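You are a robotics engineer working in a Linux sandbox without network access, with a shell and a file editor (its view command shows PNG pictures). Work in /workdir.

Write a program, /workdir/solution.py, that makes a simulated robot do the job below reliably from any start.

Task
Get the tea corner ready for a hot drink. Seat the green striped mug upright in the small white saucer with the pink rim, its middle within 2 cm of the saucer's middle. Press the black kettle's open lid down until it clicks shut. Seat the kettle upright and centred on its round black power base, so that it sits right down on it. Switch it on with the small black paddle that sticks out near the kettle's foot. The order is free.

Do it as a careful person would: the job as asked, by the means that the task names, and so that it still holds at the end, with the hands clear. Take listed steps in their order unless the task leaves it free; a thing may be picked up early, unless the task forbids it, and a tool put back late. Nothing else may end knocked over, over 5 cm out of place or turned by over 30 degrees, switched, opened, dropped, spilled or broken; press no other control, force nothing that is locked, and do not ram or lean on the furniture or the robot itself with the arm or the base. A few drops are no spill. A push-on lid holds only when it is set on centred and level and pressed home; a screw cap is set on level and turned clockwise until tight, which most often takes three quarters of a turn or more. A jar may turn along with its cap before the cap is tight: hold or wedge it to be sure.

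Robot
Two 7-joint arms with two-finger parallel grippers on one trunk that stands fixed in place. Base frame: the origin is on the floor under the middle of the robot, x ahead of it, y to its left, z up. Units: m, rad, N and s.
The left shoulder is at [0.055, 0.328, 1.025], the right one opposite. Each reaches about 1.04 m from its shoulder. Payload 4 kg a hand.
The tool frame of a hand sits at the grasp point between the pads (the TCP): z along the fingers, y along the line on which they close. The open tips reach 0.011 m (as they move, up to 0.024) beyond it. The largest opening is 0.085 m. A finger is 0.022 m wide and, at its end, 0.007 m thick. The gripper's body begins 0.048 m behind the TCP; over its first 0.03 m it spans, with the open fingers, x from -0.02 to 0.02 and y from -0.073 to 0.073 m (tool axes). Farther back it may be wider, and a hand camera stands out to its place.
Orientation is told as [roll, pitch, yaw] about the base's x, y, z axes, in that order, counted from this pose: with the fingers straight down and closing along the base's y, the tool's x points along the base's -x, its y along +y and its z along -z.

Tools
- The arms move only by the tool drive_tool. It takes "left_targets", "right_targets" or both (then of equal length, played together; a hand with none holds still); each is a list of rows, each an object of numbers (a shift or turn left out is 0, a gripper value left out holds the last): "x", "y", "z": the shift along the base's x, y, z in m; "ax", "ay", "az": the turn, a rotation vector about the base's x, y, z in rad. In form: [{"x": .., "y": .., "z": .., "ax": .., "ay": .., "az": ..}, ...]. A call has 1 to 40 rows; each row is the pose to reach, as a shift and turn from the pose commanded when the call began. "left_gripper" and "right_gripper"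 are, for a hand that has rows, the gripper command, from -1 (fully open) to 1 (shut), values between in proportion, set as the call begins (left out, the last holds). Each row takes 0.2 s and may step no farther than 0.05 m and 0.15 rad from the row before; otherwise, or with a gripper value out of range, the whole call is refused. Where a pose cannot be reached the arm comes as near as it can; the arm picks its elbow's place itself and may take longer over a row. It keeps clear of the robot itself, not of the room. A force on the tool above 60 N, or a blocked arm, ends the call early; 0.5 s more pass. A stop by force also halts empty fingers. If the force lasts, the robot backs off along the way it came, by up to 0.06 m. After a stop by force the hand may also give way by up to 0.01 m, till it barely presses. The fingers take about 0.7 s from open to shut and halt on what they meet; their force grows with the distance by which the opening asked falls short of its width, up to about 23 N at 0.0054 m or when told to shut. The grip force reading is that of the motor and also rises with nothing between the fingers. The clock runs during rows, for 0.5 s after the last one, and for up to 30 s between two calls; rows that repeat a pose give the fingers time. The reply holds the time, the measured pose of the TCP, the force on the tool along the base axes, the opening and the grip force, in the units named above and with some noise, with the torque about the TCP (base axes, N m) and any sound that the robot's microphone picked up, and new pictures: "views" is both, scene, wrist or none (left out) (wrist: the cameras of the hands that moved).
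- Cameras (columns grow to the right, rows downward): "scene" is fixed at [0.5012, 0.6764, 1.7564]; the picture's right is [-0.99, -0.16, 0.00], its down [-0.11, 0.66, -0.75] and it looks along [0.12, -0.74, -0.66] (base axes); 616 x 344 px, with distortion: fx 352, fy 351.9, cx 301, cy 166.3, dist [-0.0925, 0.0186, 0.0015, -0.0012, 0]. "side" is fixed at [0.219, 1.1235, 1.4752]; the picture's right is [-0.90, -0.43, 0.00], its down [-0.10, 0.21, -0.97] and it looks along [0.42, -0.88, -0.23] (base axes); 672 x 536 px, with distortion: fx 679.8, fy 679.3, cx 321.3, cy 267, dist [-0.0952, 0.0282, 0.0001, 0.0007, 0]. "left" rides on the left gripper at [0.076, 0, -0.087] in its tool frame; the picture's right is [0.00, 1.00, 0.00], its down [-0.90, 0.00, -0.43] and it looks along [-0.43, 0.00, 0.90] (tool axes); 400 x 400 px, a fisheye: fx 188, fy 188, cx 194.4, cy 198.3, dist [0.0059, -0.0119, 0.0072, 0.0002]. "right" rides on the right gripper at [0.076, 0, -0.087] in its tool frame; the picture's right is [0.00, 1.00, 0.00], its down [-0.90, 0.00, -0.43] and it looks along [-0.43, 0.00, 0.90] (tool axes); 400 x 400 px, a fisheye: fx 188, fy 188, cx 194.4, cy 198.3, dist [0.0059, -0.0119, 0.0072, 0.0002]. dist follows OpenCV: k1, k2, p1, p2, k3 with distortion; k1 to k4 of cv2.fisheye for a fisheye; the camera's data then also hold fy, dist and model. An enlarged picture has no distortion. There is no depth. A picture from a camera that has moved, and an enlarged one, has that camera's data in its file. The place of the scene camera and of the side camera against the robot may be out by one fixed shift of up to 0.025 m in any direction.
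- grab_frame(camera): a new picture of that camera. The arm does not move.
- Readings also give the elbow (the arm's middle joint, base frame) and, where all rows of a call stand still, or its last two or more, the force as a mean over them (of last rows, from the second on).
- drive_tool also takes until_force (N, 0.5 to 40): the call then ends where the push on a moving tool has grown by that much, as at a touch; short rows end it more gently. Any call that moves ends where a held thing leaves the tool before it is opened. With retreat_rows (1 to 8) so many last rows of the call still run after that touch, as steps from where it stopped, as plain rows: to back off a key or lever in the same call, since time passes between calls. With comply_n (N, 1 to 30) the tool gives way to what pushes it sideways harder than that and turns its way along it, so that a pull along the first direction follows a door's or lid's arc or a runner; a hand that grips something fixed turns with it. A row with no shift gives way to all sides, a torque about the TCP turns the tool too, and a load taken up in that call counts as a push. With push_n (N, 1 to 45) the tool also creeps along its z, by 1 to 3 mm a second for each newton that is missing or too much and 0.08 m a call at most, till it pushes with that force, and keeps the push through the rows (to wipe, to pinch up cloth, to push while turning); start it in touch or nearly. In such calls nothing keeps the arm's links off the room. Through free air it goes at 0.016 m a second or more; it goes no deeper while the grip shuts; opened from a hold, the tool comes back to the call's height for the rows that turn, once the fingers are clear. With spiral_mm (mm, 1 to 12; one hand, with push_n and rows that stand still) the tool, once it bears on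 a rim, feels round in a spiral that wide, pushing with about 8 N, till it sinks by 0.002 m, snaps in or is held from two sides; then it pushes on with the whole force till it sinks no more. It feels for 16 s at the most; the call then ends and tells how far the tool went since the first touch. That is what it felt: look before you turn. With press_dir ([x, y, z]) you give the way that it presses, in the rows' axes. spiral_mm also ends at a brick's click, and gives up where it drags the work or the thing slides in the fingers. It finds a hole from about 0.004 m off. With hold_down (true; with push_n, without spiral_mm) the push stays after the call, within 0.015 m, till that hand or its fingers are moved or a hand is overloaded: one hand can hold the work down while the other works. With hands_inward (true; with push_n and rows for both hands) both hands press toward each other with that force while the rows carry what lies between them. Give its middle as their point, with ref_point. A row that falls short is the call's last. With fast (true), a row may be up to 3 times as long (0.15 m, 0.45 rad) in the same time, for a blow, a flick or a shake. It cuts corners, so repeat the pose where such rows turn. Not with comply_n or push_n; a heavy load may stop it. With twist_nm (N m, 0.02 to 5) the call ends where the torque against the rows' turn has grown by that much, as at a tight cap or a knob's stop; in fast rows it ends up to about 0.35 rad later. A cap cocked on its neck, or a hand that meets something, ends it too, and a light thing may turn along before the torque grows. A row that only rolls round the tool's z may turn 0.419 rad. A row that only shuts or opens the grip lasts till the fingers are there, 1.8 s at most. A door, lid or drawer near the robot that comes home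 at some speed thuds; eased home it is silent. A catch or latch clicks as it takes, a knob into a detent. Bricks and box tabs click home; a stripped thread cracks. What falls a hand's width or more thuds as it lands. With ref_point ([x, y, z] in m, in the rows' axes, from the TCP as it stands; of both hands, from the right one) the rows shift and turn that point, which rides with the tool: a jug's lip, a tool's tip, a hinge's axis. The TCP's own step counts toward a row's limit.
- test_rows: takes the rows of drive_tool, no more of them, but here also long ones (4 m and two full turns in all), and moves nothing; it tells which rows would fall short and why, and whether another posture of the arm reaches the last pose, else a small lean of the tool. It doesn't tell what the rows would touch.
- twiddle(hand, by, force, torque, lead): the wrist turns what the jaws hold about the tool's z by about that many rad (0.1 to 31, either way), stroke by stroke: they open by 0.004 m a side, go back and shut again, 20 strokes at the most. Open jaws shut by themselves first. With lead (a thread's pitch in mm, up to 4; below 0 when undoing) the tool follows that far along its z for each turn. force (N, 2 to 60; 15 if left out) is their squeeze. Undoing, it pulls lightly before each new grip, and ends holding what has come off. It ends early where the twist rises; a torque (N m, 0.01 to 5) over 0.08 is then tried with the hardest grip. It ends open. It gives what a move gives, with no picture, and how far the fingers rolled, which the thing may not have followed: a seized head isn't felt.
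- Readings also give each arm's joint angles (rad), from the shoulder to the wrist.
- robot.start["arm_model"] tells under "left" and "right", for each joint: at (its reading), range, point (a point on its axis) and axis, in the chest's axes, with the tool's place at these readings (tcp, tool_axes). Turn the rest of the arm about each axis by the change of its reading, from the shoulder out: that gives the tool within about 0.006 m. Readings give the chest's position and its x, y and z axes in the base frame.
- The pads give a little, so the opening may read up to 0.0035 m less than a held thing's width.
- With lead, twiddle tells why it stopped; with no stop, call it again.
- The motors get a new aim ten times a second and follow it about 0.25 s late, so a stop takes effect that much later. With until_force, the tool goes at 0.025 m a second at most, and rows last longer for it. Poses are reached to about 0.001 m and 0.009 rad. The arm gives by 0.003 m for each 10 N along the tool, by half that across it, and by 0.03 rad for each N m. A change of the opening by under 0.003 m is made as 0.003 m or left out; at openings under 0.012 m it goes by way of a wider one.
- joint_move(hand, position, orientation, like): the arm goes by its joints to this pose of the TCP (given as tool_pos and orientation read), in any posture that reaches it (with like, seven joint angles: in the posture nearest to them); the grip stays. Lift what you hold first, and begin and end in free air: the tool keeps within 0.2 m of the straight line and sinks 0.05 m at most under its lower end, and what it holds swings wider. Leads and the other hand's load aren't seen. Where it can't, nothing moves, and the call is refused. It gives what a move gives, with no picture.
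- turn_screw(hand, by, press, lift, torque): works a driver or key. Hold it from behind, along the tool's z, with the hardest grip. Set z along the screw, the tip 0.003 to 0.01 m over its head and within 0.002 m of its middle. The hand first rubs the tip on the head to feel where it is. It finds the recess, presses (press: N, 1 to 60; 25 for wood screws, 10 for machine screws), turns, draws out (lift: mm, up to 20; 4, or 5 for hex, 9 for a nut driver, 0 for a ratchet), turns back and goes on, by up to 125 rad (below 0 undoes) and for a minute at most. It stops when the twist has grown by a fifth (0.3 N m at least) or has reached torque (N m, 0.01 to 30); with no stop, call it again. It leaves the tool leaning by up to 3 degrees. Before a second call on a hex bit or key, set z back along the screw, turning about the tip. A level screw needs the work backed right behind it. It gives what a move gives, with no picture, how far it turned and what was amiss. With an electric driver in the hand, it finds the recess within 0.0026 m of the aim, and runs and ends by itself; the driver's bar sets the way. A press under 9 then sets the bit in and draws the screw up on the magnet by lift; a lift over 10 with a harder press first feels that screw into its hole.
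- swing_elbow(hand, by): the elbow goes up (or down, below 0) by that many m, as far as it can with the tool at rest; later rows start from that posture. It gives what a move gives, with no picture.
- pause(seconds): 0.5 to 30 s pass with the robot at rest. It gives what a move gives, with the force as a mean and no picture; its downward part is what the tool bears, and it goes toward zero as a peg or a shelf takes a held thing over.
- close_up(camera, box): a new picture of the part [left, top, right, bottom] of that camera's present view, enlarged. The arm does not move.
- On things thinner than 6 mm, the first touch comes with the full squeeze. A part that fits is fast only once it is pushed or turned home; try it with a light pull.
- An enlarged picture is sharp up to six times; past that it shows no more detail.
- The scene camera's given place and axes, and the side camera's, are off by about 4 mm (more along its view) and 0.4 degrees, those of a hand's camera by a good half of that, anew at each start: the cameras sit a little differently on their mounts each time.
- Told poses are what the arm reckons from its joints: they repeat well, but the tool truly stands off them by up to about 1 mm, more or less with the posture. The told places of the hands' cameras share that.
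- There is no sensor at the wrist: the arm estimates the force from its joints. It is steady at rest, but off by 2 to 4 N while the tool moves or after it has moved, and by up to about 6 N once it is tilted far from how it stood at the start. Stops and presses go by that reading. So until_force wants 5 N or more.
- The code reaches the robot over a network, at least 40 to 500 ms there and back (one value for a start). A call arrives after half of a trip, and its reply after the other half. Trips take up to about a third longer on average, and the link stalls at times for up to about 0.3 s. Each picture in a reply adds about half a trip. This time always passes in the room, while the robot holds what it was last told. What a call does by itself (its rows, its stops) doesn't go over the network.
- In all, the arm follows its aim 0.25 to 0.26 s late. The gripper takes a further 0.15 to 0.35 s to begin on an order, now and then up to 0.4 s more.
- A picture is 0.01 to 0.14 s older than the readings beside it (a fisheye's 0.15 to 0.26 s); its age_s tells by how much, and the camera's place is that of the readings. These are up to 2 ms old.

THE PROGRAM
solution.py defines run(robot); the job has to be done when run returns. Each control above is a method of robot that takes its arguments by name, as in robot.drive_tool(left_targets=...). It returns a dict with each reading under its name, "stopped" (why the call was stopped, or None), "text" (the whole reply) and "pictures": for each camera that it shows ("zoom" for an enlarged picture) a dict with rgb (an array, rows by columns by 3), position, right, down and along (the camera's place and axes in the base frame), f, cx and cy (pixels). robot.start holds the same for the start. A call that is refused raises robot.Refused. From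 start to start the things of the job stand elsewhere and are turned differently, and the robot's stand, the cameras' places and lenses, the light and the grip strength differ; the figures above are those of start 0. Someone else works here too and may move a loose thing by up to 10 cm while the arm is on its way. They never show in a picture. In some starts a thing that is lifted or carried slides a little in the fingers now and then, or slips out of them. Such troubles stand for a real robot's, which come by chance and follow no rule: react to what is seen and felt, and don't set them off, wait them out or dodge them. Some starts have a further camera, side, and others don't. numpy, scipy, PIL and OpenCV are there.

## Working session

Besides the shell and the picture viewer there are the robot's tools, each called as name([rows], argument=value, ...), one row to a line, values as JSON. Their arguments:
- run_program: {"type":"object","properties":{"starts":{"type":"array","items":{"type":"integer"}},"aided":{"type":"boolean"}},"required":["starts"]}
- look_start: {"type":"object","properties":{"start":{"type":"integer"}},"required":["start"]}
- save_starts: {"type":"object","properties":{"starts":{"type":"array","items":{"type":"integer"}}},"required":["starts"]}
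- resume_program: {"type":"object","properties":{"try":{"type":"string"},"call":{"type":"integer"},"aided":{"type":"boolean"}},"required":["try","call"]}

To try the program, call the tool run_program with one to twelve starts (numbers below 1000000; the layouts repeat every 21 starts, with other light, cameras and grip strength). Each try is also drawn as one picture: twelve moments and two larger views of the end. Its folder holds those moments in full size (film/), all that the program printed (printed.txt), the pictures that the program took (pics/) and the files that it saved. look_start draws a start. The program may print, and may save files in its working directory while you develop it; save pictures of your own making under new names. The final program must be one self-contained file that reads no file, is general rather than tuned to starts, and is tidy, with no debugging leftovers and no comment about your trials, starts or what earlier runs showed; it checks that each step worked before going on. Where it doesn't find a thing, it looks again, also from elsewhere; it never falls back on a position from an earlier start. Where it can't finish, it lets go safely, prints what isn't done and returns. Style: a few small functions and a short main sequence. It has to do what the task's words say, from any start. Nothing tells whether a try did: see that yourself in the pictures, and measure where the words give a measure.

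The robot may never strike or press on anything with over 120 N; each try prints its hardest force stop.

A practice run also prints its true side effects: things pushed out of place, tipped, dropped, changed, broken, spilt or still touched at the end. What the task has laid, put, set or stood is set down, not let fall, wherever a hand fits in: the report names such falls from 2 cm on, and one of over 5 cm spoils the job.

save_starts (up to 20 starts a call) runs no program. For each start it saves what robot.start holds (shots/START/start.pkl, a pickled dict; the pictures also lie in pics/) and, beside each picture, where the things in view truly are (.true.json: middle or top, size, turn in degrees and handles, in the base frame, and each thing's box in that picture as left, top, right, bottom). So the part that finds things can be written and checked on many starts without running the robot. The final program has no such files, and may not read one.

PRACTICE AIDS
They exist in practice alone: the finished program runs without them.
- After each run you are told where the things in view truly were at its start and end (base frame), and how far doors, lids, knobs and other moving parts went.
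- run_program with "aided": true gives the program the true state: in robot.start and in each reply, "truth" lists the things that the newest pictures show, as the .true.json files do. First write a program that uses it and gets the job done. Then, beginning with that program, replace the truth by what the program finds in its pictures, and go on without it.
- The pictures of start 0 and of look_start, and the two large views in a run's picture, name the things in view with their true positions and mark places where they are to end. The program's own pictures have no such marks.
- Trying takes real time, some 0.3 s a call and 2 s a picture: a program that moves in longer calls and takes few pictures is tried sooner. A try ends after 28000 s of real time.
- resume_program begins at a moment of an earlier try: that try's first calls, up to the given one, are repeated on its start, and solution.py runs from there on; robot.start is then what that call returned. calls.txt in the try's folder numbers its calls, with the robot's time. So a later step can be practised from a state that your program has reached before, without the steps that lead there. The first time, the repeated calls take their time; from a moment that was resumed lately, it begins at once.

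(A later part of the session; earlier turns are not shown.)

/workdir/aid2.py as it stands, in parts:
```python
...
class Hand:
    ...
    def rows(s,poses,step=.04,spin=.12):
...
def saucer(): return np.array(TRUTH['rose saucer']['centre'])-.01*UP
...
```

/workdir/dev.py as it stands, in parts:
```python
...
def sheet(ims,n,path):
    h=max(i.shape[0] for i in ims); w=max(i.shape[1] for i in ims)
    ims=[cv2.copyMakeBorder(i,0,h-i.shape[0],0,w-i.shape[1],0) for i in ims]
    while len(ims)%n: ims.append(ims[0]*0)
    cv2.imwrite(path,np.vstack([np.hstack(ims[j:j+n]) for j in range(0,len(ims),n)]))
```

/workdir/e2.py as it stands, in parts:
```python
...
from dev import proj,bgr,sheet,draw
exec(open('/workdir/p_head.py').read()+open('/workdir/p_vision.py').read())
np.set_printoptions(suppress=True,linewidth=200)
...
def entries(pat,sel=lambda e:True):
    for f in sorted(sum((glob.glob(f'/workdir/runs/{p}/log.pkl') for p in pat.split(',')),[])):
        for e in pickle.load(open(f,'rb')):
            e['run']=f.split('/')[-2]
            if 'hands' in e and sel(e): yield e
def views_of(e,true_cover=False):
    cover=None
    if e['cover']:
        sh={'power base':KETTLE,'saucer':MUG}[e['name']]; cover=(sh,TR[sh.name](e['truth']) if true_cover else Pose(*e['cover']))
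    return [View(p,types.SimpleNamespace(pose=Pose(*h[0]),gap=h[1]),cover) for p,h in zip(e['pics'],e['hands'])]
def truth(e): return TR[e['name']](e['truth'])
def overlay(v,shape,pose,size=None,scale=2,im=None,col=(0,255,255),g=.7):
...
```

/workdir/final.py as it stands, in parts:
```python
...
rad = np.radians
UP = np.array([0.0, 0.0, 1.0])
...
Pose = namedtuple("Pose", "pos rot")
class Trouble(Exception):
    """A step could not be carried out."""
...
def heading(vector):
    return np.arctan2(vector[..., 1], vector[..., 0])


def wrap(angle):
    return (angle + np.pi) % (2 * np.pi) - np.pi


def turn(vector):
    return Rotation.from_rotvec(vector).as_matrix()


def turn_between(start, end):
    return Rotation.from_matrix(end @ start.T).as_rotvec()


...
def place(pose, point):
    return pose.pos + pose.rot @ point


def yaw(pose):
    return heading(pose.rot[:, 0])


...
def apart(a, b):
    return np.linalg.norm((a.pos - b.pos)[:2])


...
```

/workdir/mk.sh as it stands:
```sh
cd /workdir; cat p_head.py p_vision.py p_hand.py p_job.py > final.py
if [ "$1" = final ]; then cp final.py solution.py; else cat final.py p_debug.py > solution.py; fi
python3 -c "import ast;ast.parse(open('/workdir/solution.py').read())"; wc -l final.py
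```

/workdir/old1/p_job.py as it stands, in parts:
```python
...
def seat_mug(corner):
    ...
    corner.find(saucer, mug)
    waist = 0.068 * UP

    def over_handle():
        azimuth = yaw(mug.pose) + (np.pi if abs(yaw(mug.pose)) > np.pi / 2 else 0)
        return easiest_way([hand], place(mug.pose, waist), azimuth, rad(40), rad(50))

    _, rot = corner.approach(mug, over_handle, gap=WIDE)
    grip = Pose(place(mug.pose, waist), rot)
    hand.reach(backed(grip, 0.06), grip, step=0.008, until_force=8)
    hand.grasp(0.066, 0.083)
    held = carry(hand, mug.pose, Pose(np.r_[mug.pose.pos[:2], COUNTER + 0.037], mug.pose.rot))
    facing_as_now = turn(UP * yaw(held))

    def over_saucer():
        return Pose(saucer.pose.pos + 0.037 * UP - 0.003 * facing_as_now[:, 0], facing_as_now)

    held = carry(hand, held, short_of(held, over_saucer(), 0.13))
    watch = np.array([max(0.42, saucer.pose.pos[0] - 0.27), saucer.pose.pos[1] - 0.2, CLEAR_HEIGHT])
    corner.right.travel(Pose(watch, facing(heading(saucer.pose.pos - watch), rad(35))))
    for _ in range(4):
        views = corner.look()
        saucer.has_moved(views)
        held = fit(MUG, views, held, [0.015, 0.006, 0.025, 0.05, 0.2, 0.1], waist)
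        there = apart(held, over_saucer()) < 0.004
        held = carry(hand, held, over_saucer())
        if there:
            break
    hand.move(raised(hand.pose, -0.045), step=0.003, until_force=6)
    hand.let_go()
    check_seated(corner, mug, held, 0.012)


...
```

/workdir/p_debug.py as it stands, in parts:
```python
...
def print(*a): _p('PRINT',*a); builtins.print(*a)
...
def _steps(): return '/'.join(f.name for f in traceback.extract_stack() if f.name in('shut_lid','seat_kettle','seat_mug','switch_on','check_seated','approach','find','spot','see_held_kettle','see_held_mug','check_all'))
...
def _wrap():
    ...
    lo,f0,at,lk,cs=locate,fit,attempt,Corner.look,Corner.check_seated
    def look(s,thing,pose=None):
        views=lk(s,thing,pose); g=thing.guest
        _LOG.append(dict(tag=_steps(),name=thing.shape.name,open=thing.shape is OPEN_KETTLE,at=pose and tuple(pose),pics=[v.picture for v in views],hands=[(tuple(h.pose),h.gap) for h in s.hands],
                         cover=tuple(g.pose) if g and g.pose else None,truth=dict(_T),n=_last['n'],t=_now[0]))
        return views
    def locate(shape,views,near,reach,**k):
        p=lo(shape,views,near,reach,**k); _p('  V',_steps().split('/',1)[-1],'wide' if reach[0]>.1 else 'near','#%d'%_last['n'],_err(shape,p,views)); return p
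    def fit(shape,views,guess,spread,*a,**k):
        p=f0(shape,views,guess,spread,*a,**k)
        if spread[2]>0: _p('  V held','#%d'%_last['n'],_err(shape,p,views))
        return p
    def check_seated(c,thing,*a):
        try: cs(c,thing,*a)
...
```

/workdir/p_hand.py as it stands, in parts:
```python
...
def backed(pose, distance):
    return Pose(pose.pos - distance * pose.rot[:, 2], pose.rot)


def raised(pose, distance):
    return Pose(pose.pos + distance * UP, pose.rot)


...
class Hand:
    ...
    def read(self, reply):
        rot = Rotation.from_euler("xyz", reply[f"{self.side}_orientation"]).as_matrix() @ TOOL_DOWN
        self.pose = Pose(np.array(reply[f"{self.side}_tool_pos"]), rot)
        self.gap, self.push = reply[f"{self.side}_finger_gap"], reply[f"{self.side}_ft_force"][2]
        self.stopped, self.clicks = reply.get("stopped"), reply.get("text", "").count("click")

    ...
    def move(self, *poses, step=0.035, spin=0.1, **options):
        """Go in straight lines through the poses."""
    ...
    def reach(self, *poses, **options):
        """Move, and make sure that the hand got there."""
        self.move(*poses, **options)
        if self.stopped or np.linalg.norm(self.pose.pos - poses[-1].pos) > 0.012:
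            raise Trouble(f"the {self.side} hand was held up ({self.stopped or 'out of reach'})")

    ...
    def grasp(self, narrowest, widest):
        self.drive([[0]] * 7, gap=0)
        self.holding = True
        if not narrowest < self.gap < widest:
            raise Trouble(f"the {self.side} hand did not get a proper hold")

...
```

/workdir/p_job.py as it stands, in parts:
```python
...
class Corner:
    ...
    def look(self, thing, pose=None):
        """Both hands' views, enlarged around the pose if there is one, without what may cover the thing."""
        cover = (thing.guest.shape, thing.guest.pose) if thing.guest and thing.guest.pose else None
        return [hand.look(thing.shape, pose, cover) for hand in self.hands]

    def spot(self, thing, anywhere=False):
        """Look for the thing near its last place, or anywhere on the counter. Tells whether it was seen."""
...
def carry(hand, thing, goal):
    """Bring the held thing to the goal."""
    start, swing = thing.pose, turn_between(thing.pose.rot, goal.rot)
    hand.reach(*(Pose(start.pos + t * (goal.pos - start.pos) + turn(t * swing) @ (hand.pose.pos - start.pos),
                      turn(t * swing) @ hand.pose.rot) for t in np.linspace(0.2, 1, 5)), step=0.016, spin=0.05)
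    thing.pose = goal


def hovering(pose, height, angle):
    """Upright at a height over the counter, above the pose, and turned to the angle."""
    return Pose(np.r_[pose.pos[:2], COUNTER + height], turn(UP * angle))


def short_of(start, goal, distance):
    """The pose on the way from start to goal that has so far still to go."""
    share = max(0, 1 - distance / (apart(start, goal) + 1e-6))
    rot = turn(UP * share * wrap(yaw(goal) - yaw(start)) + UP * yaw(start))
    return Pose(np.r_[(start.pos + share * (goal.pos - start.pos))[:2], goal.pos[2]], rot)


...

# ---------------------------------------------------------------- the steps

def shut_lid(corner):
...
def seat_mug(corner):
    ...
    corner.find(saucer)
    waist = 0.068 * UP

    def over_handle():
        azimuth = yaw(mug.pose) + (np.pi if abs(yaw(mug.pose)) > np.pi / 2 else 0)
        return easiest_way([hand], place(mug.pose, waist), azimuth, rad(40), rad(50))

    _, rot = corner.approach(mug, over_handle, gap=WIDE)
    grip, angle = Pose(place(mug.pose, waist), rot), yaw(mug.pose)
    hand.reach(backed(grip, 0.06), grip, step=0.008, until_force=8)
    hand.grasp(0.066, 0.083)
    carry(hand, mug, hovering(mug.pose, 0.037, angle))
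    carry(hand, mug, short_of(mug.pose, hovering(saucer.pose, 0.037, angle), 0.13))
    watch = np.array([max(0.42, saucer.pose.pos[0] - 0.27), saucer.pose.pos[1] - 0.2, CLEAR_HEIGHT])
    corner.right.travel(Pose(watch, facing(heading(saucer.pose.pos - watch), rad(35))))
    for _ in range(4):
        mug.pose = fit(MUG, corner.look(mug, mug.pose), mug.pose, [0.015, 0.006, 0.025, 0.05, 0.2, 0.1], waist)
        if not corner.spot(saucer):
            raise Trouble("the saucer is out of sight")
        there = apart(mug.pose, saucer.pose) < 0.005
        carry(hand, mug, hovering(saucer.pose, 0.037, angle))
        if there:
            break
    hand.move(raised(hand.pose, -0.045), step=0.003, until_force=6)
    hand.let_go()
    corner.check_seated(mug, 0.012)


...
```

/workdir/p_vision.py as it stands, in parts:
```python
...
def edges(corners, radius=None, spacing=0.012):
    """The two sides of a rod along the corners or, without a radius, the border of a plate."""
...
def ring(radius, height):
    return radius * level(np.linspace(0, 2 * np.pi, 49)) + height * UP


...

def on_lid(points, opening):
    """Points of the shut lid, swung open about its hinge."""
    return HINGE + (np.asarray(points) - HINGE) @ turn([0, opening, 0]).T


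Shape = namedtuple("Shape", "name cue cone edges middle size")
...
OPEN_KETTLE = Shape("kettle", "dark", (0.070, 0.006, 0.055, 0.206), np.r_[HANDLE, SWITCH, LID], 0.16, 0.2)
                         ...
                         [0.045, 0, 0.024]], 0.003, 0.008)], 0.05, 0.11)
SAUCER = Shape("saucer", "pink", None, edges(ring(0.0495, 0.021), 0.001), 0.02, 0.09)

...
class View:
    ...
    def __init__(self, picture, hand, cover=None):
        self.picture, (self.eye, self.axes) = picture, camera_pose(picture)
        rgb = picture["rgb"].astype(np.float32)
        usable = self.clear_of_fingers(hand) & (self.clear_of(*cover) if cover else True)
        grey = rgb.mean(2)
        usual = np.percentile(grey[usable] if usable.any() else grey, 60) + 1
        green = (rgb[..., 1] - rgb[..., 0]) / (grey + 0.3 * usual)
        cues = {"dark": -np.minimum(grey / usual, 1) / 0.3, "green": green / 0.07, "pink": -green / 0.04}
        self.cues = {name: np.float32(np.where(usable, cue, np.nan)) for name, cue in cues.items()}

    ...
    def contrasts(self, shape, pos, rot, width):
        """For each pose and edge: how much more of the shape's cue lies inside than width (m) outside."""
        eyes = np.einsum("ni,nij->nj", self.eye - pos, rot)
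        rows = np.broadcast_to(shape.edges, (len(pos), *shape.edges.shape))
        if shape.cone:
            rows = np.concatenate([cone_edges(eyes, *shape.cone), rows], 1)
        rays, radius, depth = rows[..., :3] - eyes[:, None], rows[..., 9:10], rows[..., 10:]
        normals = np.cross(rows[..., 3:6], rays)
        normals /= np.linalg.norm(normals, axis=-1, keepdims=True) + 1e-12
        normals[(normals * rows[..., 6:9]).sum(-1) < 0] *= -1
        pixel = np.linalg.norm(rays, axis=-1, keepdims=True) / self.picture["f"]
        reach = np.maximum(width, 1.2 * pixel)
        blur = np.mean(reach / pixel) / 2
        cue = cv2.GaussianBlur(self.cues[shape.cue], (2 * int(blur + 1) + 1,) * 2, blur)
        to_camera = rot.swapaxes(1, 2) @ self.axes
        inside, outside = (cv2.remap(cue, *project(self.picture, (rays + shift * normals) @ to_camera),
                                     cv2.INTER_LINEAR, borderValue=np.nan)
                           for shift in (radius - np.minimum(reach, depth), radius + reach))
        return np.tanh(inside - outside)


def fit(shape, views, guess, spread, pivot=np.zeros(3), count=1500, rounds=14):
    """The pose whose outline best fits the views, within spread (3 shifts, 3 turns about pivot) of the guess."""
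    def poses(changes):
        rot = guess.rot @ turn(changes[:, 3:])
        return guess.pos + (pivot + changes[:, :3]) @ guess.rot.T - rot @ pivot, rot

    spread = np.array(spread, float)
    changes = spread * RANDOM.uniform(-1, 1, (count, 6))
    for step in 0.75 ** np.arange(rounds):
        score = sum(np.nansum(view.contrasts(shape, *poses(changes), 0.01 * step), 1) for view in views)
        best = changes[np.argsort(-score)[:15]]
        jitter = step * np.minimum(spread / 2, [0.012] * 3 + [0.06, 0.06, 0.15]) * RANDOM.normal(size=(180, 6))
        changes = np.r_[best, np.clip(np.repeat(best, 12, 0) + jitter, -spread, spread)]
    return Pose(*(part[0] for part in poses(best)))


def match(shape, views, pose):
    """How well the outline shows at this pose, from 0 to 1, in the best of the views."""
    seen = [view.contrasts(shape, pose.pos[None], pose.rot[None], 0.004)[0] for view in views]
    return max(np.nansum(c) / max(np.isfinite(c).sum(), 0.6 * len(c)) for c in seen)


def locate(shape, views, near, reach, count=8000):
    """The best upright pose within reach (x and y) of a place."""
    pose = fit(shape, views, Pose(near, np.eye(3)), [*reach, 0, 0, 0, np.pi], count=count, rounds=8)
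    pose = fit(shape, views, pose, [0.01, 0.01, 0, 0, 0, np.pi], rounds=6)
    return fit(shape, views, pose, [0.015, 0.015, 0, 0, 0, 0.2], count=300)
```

```bash
cd /workdir; python3 - <<'EOF'
v=open('p_vision.py').read()
v=v.replace('''        cues = {"dark": -np.minimum(grey / usual, 1) / 0.3, "green": green / 0.07, "pink": -green / 0.04}
''','''        dark = -np.minimum(grey / usual, 1) / 0.3
        cues = {"dark": dark, "green": green / 0.07, "pink": -green / 0.04, "green or dark": green / 0.07 + dark}
''')
v=v.replace('''def on_lid(points''','''def behind_cone(points, rays, r0, z0, r1, z1):
    """Which points are hidden by an upright cone, given the rays from the eye to them."""
    rays = rays / np.linalg.norm(rays[..., :2], axis=-1, keepdims=True)
    past_axis = (points * rays)[..., :2].sum(-1)
    chord = min(r0, r1) ** 2 - (points[..., :2] ** 2).sum(-1) + past_axis ** 2
    past_wall = past_axis - np.sqrt(np.abs(chord))
    return (chord > 0) & (past_wall > 0.015) & (points[..., 2] - past_wall * rays[..., 2] < z1)


def on_lid(points''')
v=v.replace('''        return np.tanh(inside - outside)
''','''        hidden = behind_cone(rows[..., :3], rays, *shape.cone) if shape.cone else False
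        return np.where(hidden, np.nan, np.tanh(inside - outside))
''')
v=v.replace('''SAUCER = Shape(''','''HELD_MUG = Shape("mug", "green or dark", None, np.r_[edges(ring(0.0375, 0.094), 0.001, 0.008),
                                                       edges(ring(0.030, 0.048), spacing=0.008)], 0.05, 0.11)
SAUCER = Shape(''')
v=v.replace('''        score = sum(np.nansum(view.contrasts(shape, *poses(changes), 0.01 * step), 1) for view in views)
''','''        score = sum(np.nansum(view.contrasts(shape, *poses(changes), 0.01 * step), 1)
                    / np.linalg.norm(view.eye - guess.pos) ** 2 for view in views)
''')
open('p_vision.py','w').write(v)
j=open('p_job.py').read()
a=j.index('    grip, angle = Pose(place(mug.pose, waist)'); b=j.index('    hand.move(raised(hand.pose, -0.045)')
j=j[:a]+'''    grip = Pose(place(mug.pose, waist), rot)
    hand.reach(backed(grip, 0.06), grip, step=0.008, until_force=8)
    hand.grasp(0.066, 0.083)
    carry(hand, mug, hovering(mug.pose, 0.04, yaw(mug.pose)))
    goal_yaw = yaw(mug.pose) + rad(-35) - heading(rot[:, 2])
    for _ in range(3):
        see_held_mug(mug, hand)
        carry(hand, mug, short_of(mug.pose, hovering(saucer.pose, 0.04, goal_yaw), 0.15))
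        if not corner.spot(saucer):
            raise Trouble("the saucer is out of sight")
        aim = hovering(saucer.pose, 0.04, goal_yaw)
        for _ in range(2):
            see_held_mug(mug, hand)
            carry(hand, mug, aim)
        if not corner.spot(saucer) or apart(aim, saucer.pose) < 0.015:
            break
'''+j[b:]
j=j.replace('''# ---------------------------------------------------------------- the steps
''','''def see_held_mug(mug, hand):
    """Look into the mug from the hand that holds it."""
    views = [hand.look(HELD_MUG, None, None)]
    mug.pose = fit(HELD_MUG, views, mug.pose, [0.01, 0.01, 0.025, 0.15, 0.15, 0], 0.094 * UP)


# ---------------------------------------------------------------- the steps
''')
j=j.replace('''    """The pose on the way from start to goal that has so far still to go."""
    share = max(0, 1 - distance / (apart(start, goal) + 1e-6))
    rot = turn(UP * share * wrap(yaw(goal) - yaw(start)) + UP * yaw(start))
    return Pose(np.r_[(start.pos + share * (goal.pos - start.pos))[:2], goal.pos[2]], rot)
''','''    """The pose on the way from start to goal that has so far still to go."""
    share = max(0, 1 - distance / (apart(start, goal) + 1e-6))
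    rot = turn(UP * share * wrap(yaw(goal) - yaw(start)) + UP * yaw(start))
    return Pose(np.r_[(start.pos + share * (goal.pos - start.pos))[:2], goal.pos[2]], rot)
''')
j=j.replace('''        carry(hand, mug, short_of(mug.pose, hovering(saucer.pose, 0.04, goal_yaw), 0.15))
''','''        carry(hand, mug, hovering(short_of(mug.pose, saucer.pose, 0.15), 0.04, goal_yaw))
''')
open('p_job.py','w').write(j)
d=open('p_debug.py').read()
a=d.index('    def look(s,thing'); b=d.index('    def locate(')
d=d[:a]+'''    def look(s,thing,pose=None):
        views=lk(s,thing,pose); g=thing.guest
        _LOG.append(dict(tag=_steps(),name=thing.shape.name,open=thing.shape is OPEN_KETTLE,at=pose and tuple(pose),pics=[v.picture for v in views],hands=[(tuple(h.pose),h.gap) for h in s.hands],
                         cover=tuple(g.pose) if g and g.pose else None,truth=dict(_T),n=_last['n'],t=_now[0]))
        return views
    hl=Hand.look
    def hlook(h,shape,pose,cover):
        v=hl(h,shape,pose,cover)
        if shape is HELD_MUG: _LOG.append(dict(tag=_steps(),name='mug',open=False,at=None,pics=[v.picture],hands=[(tuple(h.pose),h.gap)],cover=None,truth=dict(_T),n=_last['n'],t=_now[0]))
        return v
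    Hand.look=hlook
'''+d[b:]
open('p_debug.py','w').write(d)
EOF
python3 -c "
from e2 import *
ims=[]
for e in entries('013_*',lambda e:e['name']=='mug' and 'spot' not in e['tag']):
    v=views_of(e)[0]; T=truth(e); p=fit(HELD_MUG,[v],T,[0.01, 0.01, 0.025, 0.15, 0.15, 0], 0.094 * UP)
    print(e['run'],e['n'],((p.pos-T.pos)*1000).round(),np.degrees(turn_between(T.rot,p.rot)).round(),match(HELD_MUG,[v],p),e['truth']['green mug']['tilt'])
    im=overlay(v,HELD_MUG,T,None,3,col=(0,255,0)); ims.append(overlay(v,HELD_MUG,p,500,3,im,(0,0,255)))
sheet(ims,3,'v/a.png')
"
```

```text
013_start21 112 [-0.  4.  6.] [ 1.  0. -0.] 0.6806776 1
013_start21 119 [-6.  2.  4.] [-1.  9. -0.] 0.65312254 12
013_start21 126 [-4.  2.  4.] [-2.  6. -0.] 0.6678247 8
013_start21 133 [-0.  2.  6.] [-1.  1.  0.] 0.6653919 3
013_start38 139 [-2. -0.  2.] [ 0. -0.  0.] 0.6727354 0
013_start38 178 [-1. -0.  3.] [ 0. -0.  0.] 0.6972797 0
013_start38 185 [3. 0. 5.] [ 0. -7. -0.] 0.679591 6
```

View /workdir/v/a.png

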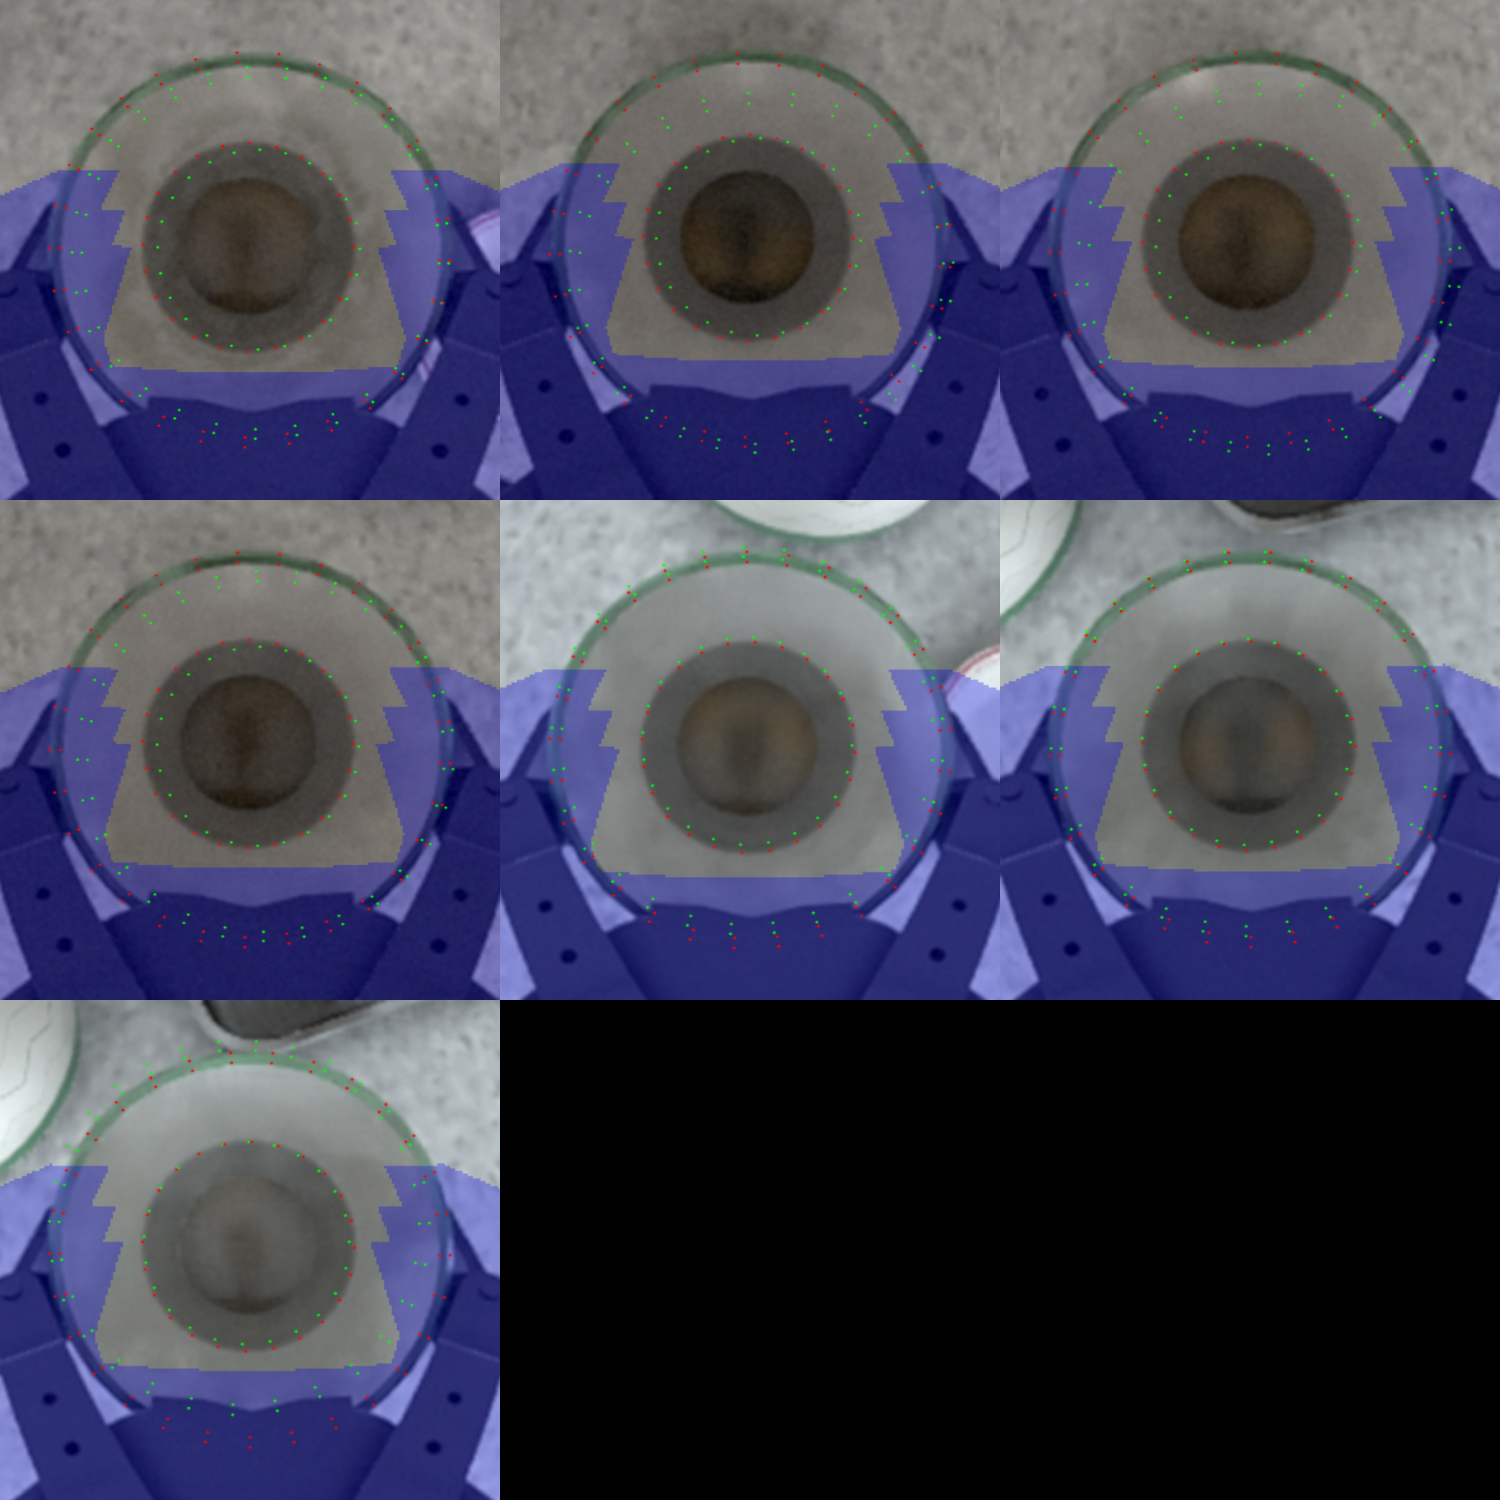

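```bash
cd /workdir; sed -i 's/ring(0.0375, 0.094), 0.001, 0.008/ring(0.0385, 0.094), 0.001, 0.008/; s/ring(0.030, 0.048), spacing/ring(0.0308, 0.048), spacing/' p_vision.py; sh mk.sh
```

```text
670 final.py
```

run_program(starts=[23,25,26,29,33,40], aided=true)

```text
start 23: the program ran to its end; ended at 396 s after 189 calls; force stops 0; side effects: none; picture: runs/014_start23/film.png
truly, at the start (base frame, m): green mug middle [0.641, 0.311, 0.993], turned 180.0 degrees; rose saucer middle [0.853, 0.232, 0.955], turned -128.0 degrees; kettle lid middle [0.747, -0.023, 1.209], turned to 81.9 degrees (shut 0.0, open 82.0); kettle middle [0.769, -0.021, 1.047], turned -175.0 degrees; kettle base top [0.814, -0.31, 0.962], turned -11.0 degrees; kettle switch middle [0.736, 0.07, 0.967], turned to -0.0 degrees (shut 0.0, open 14.0)
truly, at the end (base frame, m): green mug middle [0.836, 0.242, 1.0], turned 148.0 degrees; rose saucer middle [0.852, 0.232, 0.955], turned -128.0 degrees; kettle lid middle [0.814, 0.0, 1.154], turned to -0.0 degrees (shut 0.0, open 82.0); kettle middle [0.789, -0.002, 1.047], turned -175.0 degrees; kettle base top [0.814, -0.31, 0.962], turned -11.0 degrees; kettle switch middle [0.756, 0.088, 0.967], turned to 0.0 degrees (shut 0.0, open 14.0)
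truly, parts that move: kettle lid turns from 0 (shut) to 82 (open) degrees: 81.9 at the start, -0 to 81.9 on the way, -0 at the end; kettle switch turns from 0 (shut) to 14 (open) degrees: -0 at the start, -0 to 13.9 on the way, 0 at the end; pull-out table slides from 0 (shut) to 340 (open) mm: 0 at the start, 0 to 0 on the way, 0 at the end; strip lamp switch turns from 0 (shut) to 18 (open) degrees: 0 at the start, 0 to 0 on the way, 0 at the end; tea box lid turns from 0 (shut) to 92 (open) degrees: -0 at the start, -0 to -0 on the way, -0 at the end; egg cup drawer slides from 0 (shut) to 350 (open) mm: 0 at the start, 0 to 0 on the way, 0 at the end; odds drawer slides from 0 (shut) to 350 (open) mm: 0 at the start, 0 to 0 on the way, 0 at the end; bread bin lid turns from 0 (shut) to 78 (open) degrees: -0 at the start, -0 to -0 on the way, -0 at the end
Seat the kettle on its base: the right hand was held up (stopped in row 5 (right hand): the arm was blocked; the commanded pose is now the measured one).
Seat the kettle on its base: the right hand was held up (stopped in row 5 (right hand): the arm was blocked; the commanded pose is now the measured one).
Seat the kettle on its base: the right hand was held up (stopped in row 5 (right hand): the arm was blocked; the commanded pose is now the measured one).
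Switch the kettle on: the paddle did not stay down.
Switch the kettle on: the paddle did not stay down.
Switch the kettle on: the paddle did not stay down.
Not done: Seat the kettle on its base; Switch the kettle on.

start 25: the program ran to its end; ended at 365 s after 190 calls; force stops 0; side effects: none; picture: runs/014_start25/film.png
truly, at the start (base frame, m): green mug middle [0.752, 0.363, 0.993], turned 180.0 degrees; rose saucer middle [0.858, 0.086, 0.955], turned -102.0 degrees; kettle lid middle [0.645, -0.109, 1.209], turned to 81.9 degrees (shut 0.0, open 82.0); kettle middle [0.667, -0.103, 1.047], turned -166.0 degrees; kettle base top [0.746, -0.345, 0.962], turned -94.0 degrees; kettle switch middle [0.62, -0.019, 0.967], turned to -0.0 degrees (shut 0.0, open 14.0); kettle base middle [0.746, -0.345, 0.956], turned -24.0 degrees
truly, at the end (base frame, m): green mug middle [0.843, 0.098, 1.0], turned 144.0 degrees; rose saucer middle [0.858, 0.087, 0.955], turned -102.0 degrees; kettle lid middle [0.674, -0.201, 1.164], turned to -0.0 degrees (shut 0.0, open 82.0); kettle middle [0.673, -0.224, 1.057], turned 159.0 degrees; kettle base top [0.745, -0.345, 0.962], turned -94.0 degrees; kettle switch middle [0.705, -0.156, 0.956], turned to -0.0 degrees (shut 0.0, open 14.0)
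truly, parts that move: kettle lid turns from 0 (shut) to 82 (open) degrees: 81.9 at the start, -0 to 81.9 on the way, -0 at the end; kettle switch turns from 0 (shut) to 14 (open) degrees: -0 at the start, -0 to -0 on the way, -0 at the end; pull-out table slides from 0 (shut) to 340 (open) mm: 0 at the start, 0 to 0 on the way, 0 at the end; egg cup drawer slides from 0 (shut) to 350 (open) mm: 0 at the start, 0 to 0 on the way, 0 at the end; odds drawer slides from 0 (shut) to 350 (open) mm: 0 at the start, 0 to 0 on the way, 0 at the end; tea box lid turns from 0 (shut) to 92 (open) degrees: -0 at the start, -0 to -0 on the way, -0 at the end; bread bin lid turns from 0 (shut) to 78 (open) degrees: -0 at the start, -0 to -0 on the way, -0 at the end; cutlery drawer slides from 0 (shut) to 350 (open) mm: 0 at the start, 0 to 0 on the way, 0 at the end
Seat the kettle on its base: the right hand was held up (stopped in row 13 (right hand): the held thing left the tool; the commanded pose is now the measured one).
Seat the kettle on its base: the kettle is out of sight.
Seat the kettle on its base: the kettle is out of sight.
Switch the kettle on: the left hand was held up (out of reach).
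Switch the kettle on: the left hand was held up (out of reach).
Switch the kettle on: the left hand was held up (out of reach).
Not done: Seat the kettle on its base; Switch the kettle on.

start 26: the program ran to its end; ended at 272 s after 174 calls; force stops 0; side effects: none; picture: runs/014_start26/film.png
truly, at the start (base frame, m): green mug middle [0.684, 0.24, 0.993], turned 180.0 degrees; rose saucer middle [0.808, -0.042, 0.955], turned 62.0 degrees; kettle lid middle [0.563, -0.038, 1.209], turned to 81.9 degrees (shut 0.0, open 82.0); kettle middle [0.574, -0.018, 1.047], turned -120.0 degrees; kettle base top [0.643, -0.28, 0.962], turned -111.0 degrees; kettle switch middle [0.481, 0.007, 0.967], turned to -0.0 degrees (shut 0.0, open 14.0); kettle base middle [0.643, -0.28, 0.956], turned -41.0 degrees
truly, at the end (base frame, m): green mug middle [0.794, -0.029, 1.0], turned 142.0 degrees; rose saucer middle [0.808, -0.041, 0.955], turned 63.0 degrees; kettle lid middle [0.643, -0.283, 1.17], turned to -0.0 degrees (shut 0.0, open 82.0); kettle middle [0.627, -0.303, 1.063], turned -127.0 degrees; kettle switch middle [0.539, -0.268, 0.974], turned to 14.0 degrees (shut 0.0, open 14.0); kettle base middle [0.643, -0.28, 0.956], turned -41.0 degrees
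truly, parts that move: kettle lid turns from 0 (shut) to 82 (open) degrees: 81.9 at the start, -0 to 81.9 on the way, -0 at the end; kettle switch turns from 0 (shut) to 14 (open) degrees: -0 at the start, -0 to 14 on the way, 14 at the end; pull-out table slides from 0 (shut) to 340 (open) mm: 0 at the start, 0 to 0 on the way, 0 at the end; egg cup drawer slides from 0 (shut) to 350 (open) mm: 0 at the start, 0 to 0 on the way, 0 at the end; odds drawer slides from 0 (shut) to 350 (open) mm: 0 at the start, 0 to 0 on the way, 0 at the end; tea box lid turns from 0 (shut) to 92 (open) degrees: -0 at the start, -0 to -0 on the way, -0 at the end; bread bin lid turns from 0 (shut) to 78 (open) degrees: -0 at the start, -0 to -0 on the way, -0 at the end; strip lamp switch turns from 0 (shut) to 18 (open) degrees: 0 at the start, 0 to 0 on the way, 0 at the end
Seat the mug in the saucer: the mug is out of sight.
The tea corner is ready.

start 29: the program ran to its end; ended at 426 s after 276 calls; force stops 0; side effects: none; picture: runs/014_start29/film.png
truly, at the start (base frame, m): green mug middle [0.797, 0.419, 0.993], turned 180.0 degrees; rose saucer middle [0.816, 0.141, 0.955], turned 72.0 degrees; kettle lid middle [0.565, 0.096, 1.209], turned to 81.9 degrees (shut 0.0, open 82.0); kettle middle [0.587, 0.098, 1.047], turned -176.0 degrees; kettle base top [0.625, -0.247, 0.962], turned 128.0 degrees; kettle switch middle [0.556, 0.189, 0.967], turned to -0.0 degrees (shut 0.0, open 14.0); kettle base middle [0.625, -0.247, 0.956], turned -162.0 degrees
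truly, at the end (base frame, m): green mug middle [0.8, 0.153, 1.0], turned 138.0 degrees; rose saucer middle [0.814, 0.14, 0.955], turned 71.0 degrees; kettle lid middle [0.626, -0.229, 1.174], turned to -0.0 degrees (shut 0.0, open 82.0); kettle middle [0.603, -0.212, 1.068], turned 155.0 degrees; kettle base top [0.629, -0.243, 0.962], turned 127.0 degrees; kettle switch middle [0.62, -0.112, 0.994], turned to 0.0 degrees (shut 0.0, open 14.0); kettle base middle [0.629, -0.243, 0.956], turned -163.0 degrees
truly, parts that move: kettle lid turns from 0 (shut) to 82 (open) degrees: 81.9 at the start, -0 to 81.9 on the way, -0 at the end; kettle switch turns from 0 (shut) to 14 (open) degrees: -0 at the start, -0 to 14 on the way, 0 at the end; pull-out table slides from 0 (shut) to 340 (open) mm: 0 at the start, 0 to 0 on the way, 0 at the end; strip lamp switch turns from 0 (shut) to 18 (open) degrees: 0 at the start, 0 to 0 on the way, 0 at the end; odds drawer slides from 0 (shut) to 350 (open) mm: 0 at the start, 0 to 0 on the way, 0 at the end; egg cup drawer slides from 0 (shut) to 350 (open) mm: 0 at the start, 0 to 0 on the way, 0 at the end; bread bin lid turns from 0 (shut) to 78 (open) degrees: -0 at the start, -0 to -0 on the way, -0 at the end; cutlery drawer slides from 0 (shut) to 350 (open) mm: 0 at the start, 0 to 0 on the way, 0 at the end
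Seat the kettle on its base: the kettle does not stand in the middle of the power base.
Seat the kettle on its base: the right hand was held up (stopped in row 15 (right hand): the force on the tool changed by as much as was asked; the commanded pose now lies on the row's line, as far along as the tool got).
Seat the kettle on its base: the right hand was held up (stopped in row 14 (right hand): the force on the tool changed by as much as was asked; the commanded pose now lies on the row's line, as far along as the tool got).
Seat the mug in the saucer: the mug does not stand in the middle of the saucer.
Switch the kettle on: the paddle did not stay down.
Switch the kettle on: the paddle did not stay down.
Switch the kettle on: the paddle did not stay down.
Not done: Seat the kettle on its base; Switch the kettle on.

start 33: the program ran to its end; ended at 233 s after 147 calls; force stops 0; side effects: none; picture: runs/014_start33/film.png
truly, at the start (base frame, m): green mug middle [0.766, 0.367, 0.993], turned 180.0 degrees; rose saucer middle [0.582, 0.141, 0.955], turned -23.0 degrees; kettle lid middle [0.6, -0.089, 1.209], turned to 81.9 degrees (shut 0.0, open 82.0); kettle middle [0.622, -0.085, 1.047], turned -171.0 degrees; kettle base top [0.672, -0.369, 0.962], turned -117.0 degrees; kettle switch middle [0.584, 0.003, 0.967], turned to -0.0 degrees (shut 0.0, open 14.0); kettle base middle [0.672, -0.369, 0.956], turned -47.0 degrees
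truly, at the end (base frame, m): green mug middle [0.567, 0.15, 1.0], turned 146.0 degrees; rose saucer middle [0.582, 0.141, 0.955], turned -23.0 degrees; kettle lid middle [0.666, -0.366, 1.17], turned to -0.0 degrees (shut 0.0, open 82.0); kettle middle [0.643, -0.356, 1.063], turned 158.0 degrees; kettle base top [0.672, -0.369, 0.962], turned -117.0 degrees; kettle switch middle [0.654, -0.262, 0.974], turned to 14.0 degrees (shut 0.0, open 14.0); kettle base middle [0.672, -0.369, 0.956], turned -47.0 degrees
truly, parts that move: kettle lid turns from 0 (shut) to 82 (open) degrees: 81.9 at the start, -0 to 81.9 on the way, -0 at the end; kettle switch turns from 0 (shut) to 14 (open) degrees: -0 at the start, -0 to 14 on the way, 14 at the end; pull-out table slides from 0 (shut) to 340 (open) mm: 0 at the start, 0 to 0 on the way, 0 at the end; tea box lid turns from 0 (shut) to 92 (open) degrees: -0 at the start, -0 to -0 on the way, -0 at the end; egg cup drawer slides from 0 (shut) to 350 (open) mm: 0 at the start, 0 to 0 on the way, 0 at the end; odds drawer slides from 0 (shut) to 350 (open) mm: 0 at the start, 0 to 0 on the way, 0 at the end; left microwave door turns from 0 (shut) to 100 (open) degrees: 0 at the start, 0 to 0 on the way, 0 at the end; bread bin lid turns from 0 (shut) to 78 (open) degrees: -0 at the start, -0 to -0 on the way, -0 at the end
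The tea corner is ready.

start 40: the program ran to its end; ended at 243 s after 171 calls; force stops 0; side effects: none; picture: runs/014_start40/film.png
truly, at the start (base frame, m): green mug middle [0.538, 0.323, 0.993], turned 180.0 degrees; rose saucer middle [0.746, 0.05, 0.955], turned -166.0 degrees; kettle lid middle [0.544, -0.08, 1.209], turned to 81.9 degrees (shut 0.0, open 82.0); kettle middle [0.566, -0.08, 1.047], turned 180.0 degrees; kettle base top [0.735, -0.416, 0.962], turned 39.0 degrees; kettle switch middle [0.542, 0.013, 0.967], turned to -0.0 degrees (shut 0.0, open 14.0); kettle base middle [0.735, -0.416, 0.956], turned 109.0 degrees
truly, at the end (base frame, m): green mug middle [0.73, 0.06, 1.0], turned 148.0 degrees; rose saucer middle [0.746, 0.05, 0.955], turned -166.0 degrees; kettle lid middle [0.734, -0.412, 1.17], turned to -0.0 degrees (shut 0.0, open 82.0); kettle middle [0.71, -0.403, 1.063], turned 160.0 degrees; kettle base top [0.735, -0.416, 0.962], turned 39.0 degrees; kettle switch middle [0.719, -0.308, 0.974], turned to 14.0 degrees (shut 0.0, open 14.0); kettle base middle [0.735, -0.416, 0.956], turned 109.0 degrees
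truly, parts that move: kettle lid turns from 0 (shut) to 82 (open) degrees: 81.9 at the start, -0 to 81.9 on the way, -0 at the end; kettle switch turns from 0 (shut) to 14 (open) degrees: -0 at the start, -0 to 14 on the way, 14 at the end; pull-out table slides from 0 (shut) to 340 (open) mm: 0 at the start, 0 to 0 on the way, 0 at the end; odds drawer slides from 0 (shut) to 350 (open) mm: 0 at the start, 0 to 0 on the way, 0 at the end; egg cup drawer slides from 0 (shut) to 350 (open) mm: 0 at the start, 0 to 0 on the way, 0 at the end; tea box lid turns from 0 (shut) to 92 (open) degrees: -0 at the start, -0 to -0 on the way, -0 at the end; bread bin lid turns from 0 (shut) to 78 (open) degrees: -0 at the start, -0 to -0 on the way, -0 at the end; cutlery drawer slides from 0 (shut) to 350 (open) mm: 0 at the start, 0 to 0 on the way, 0 at the end
The tea corner is ready.
```

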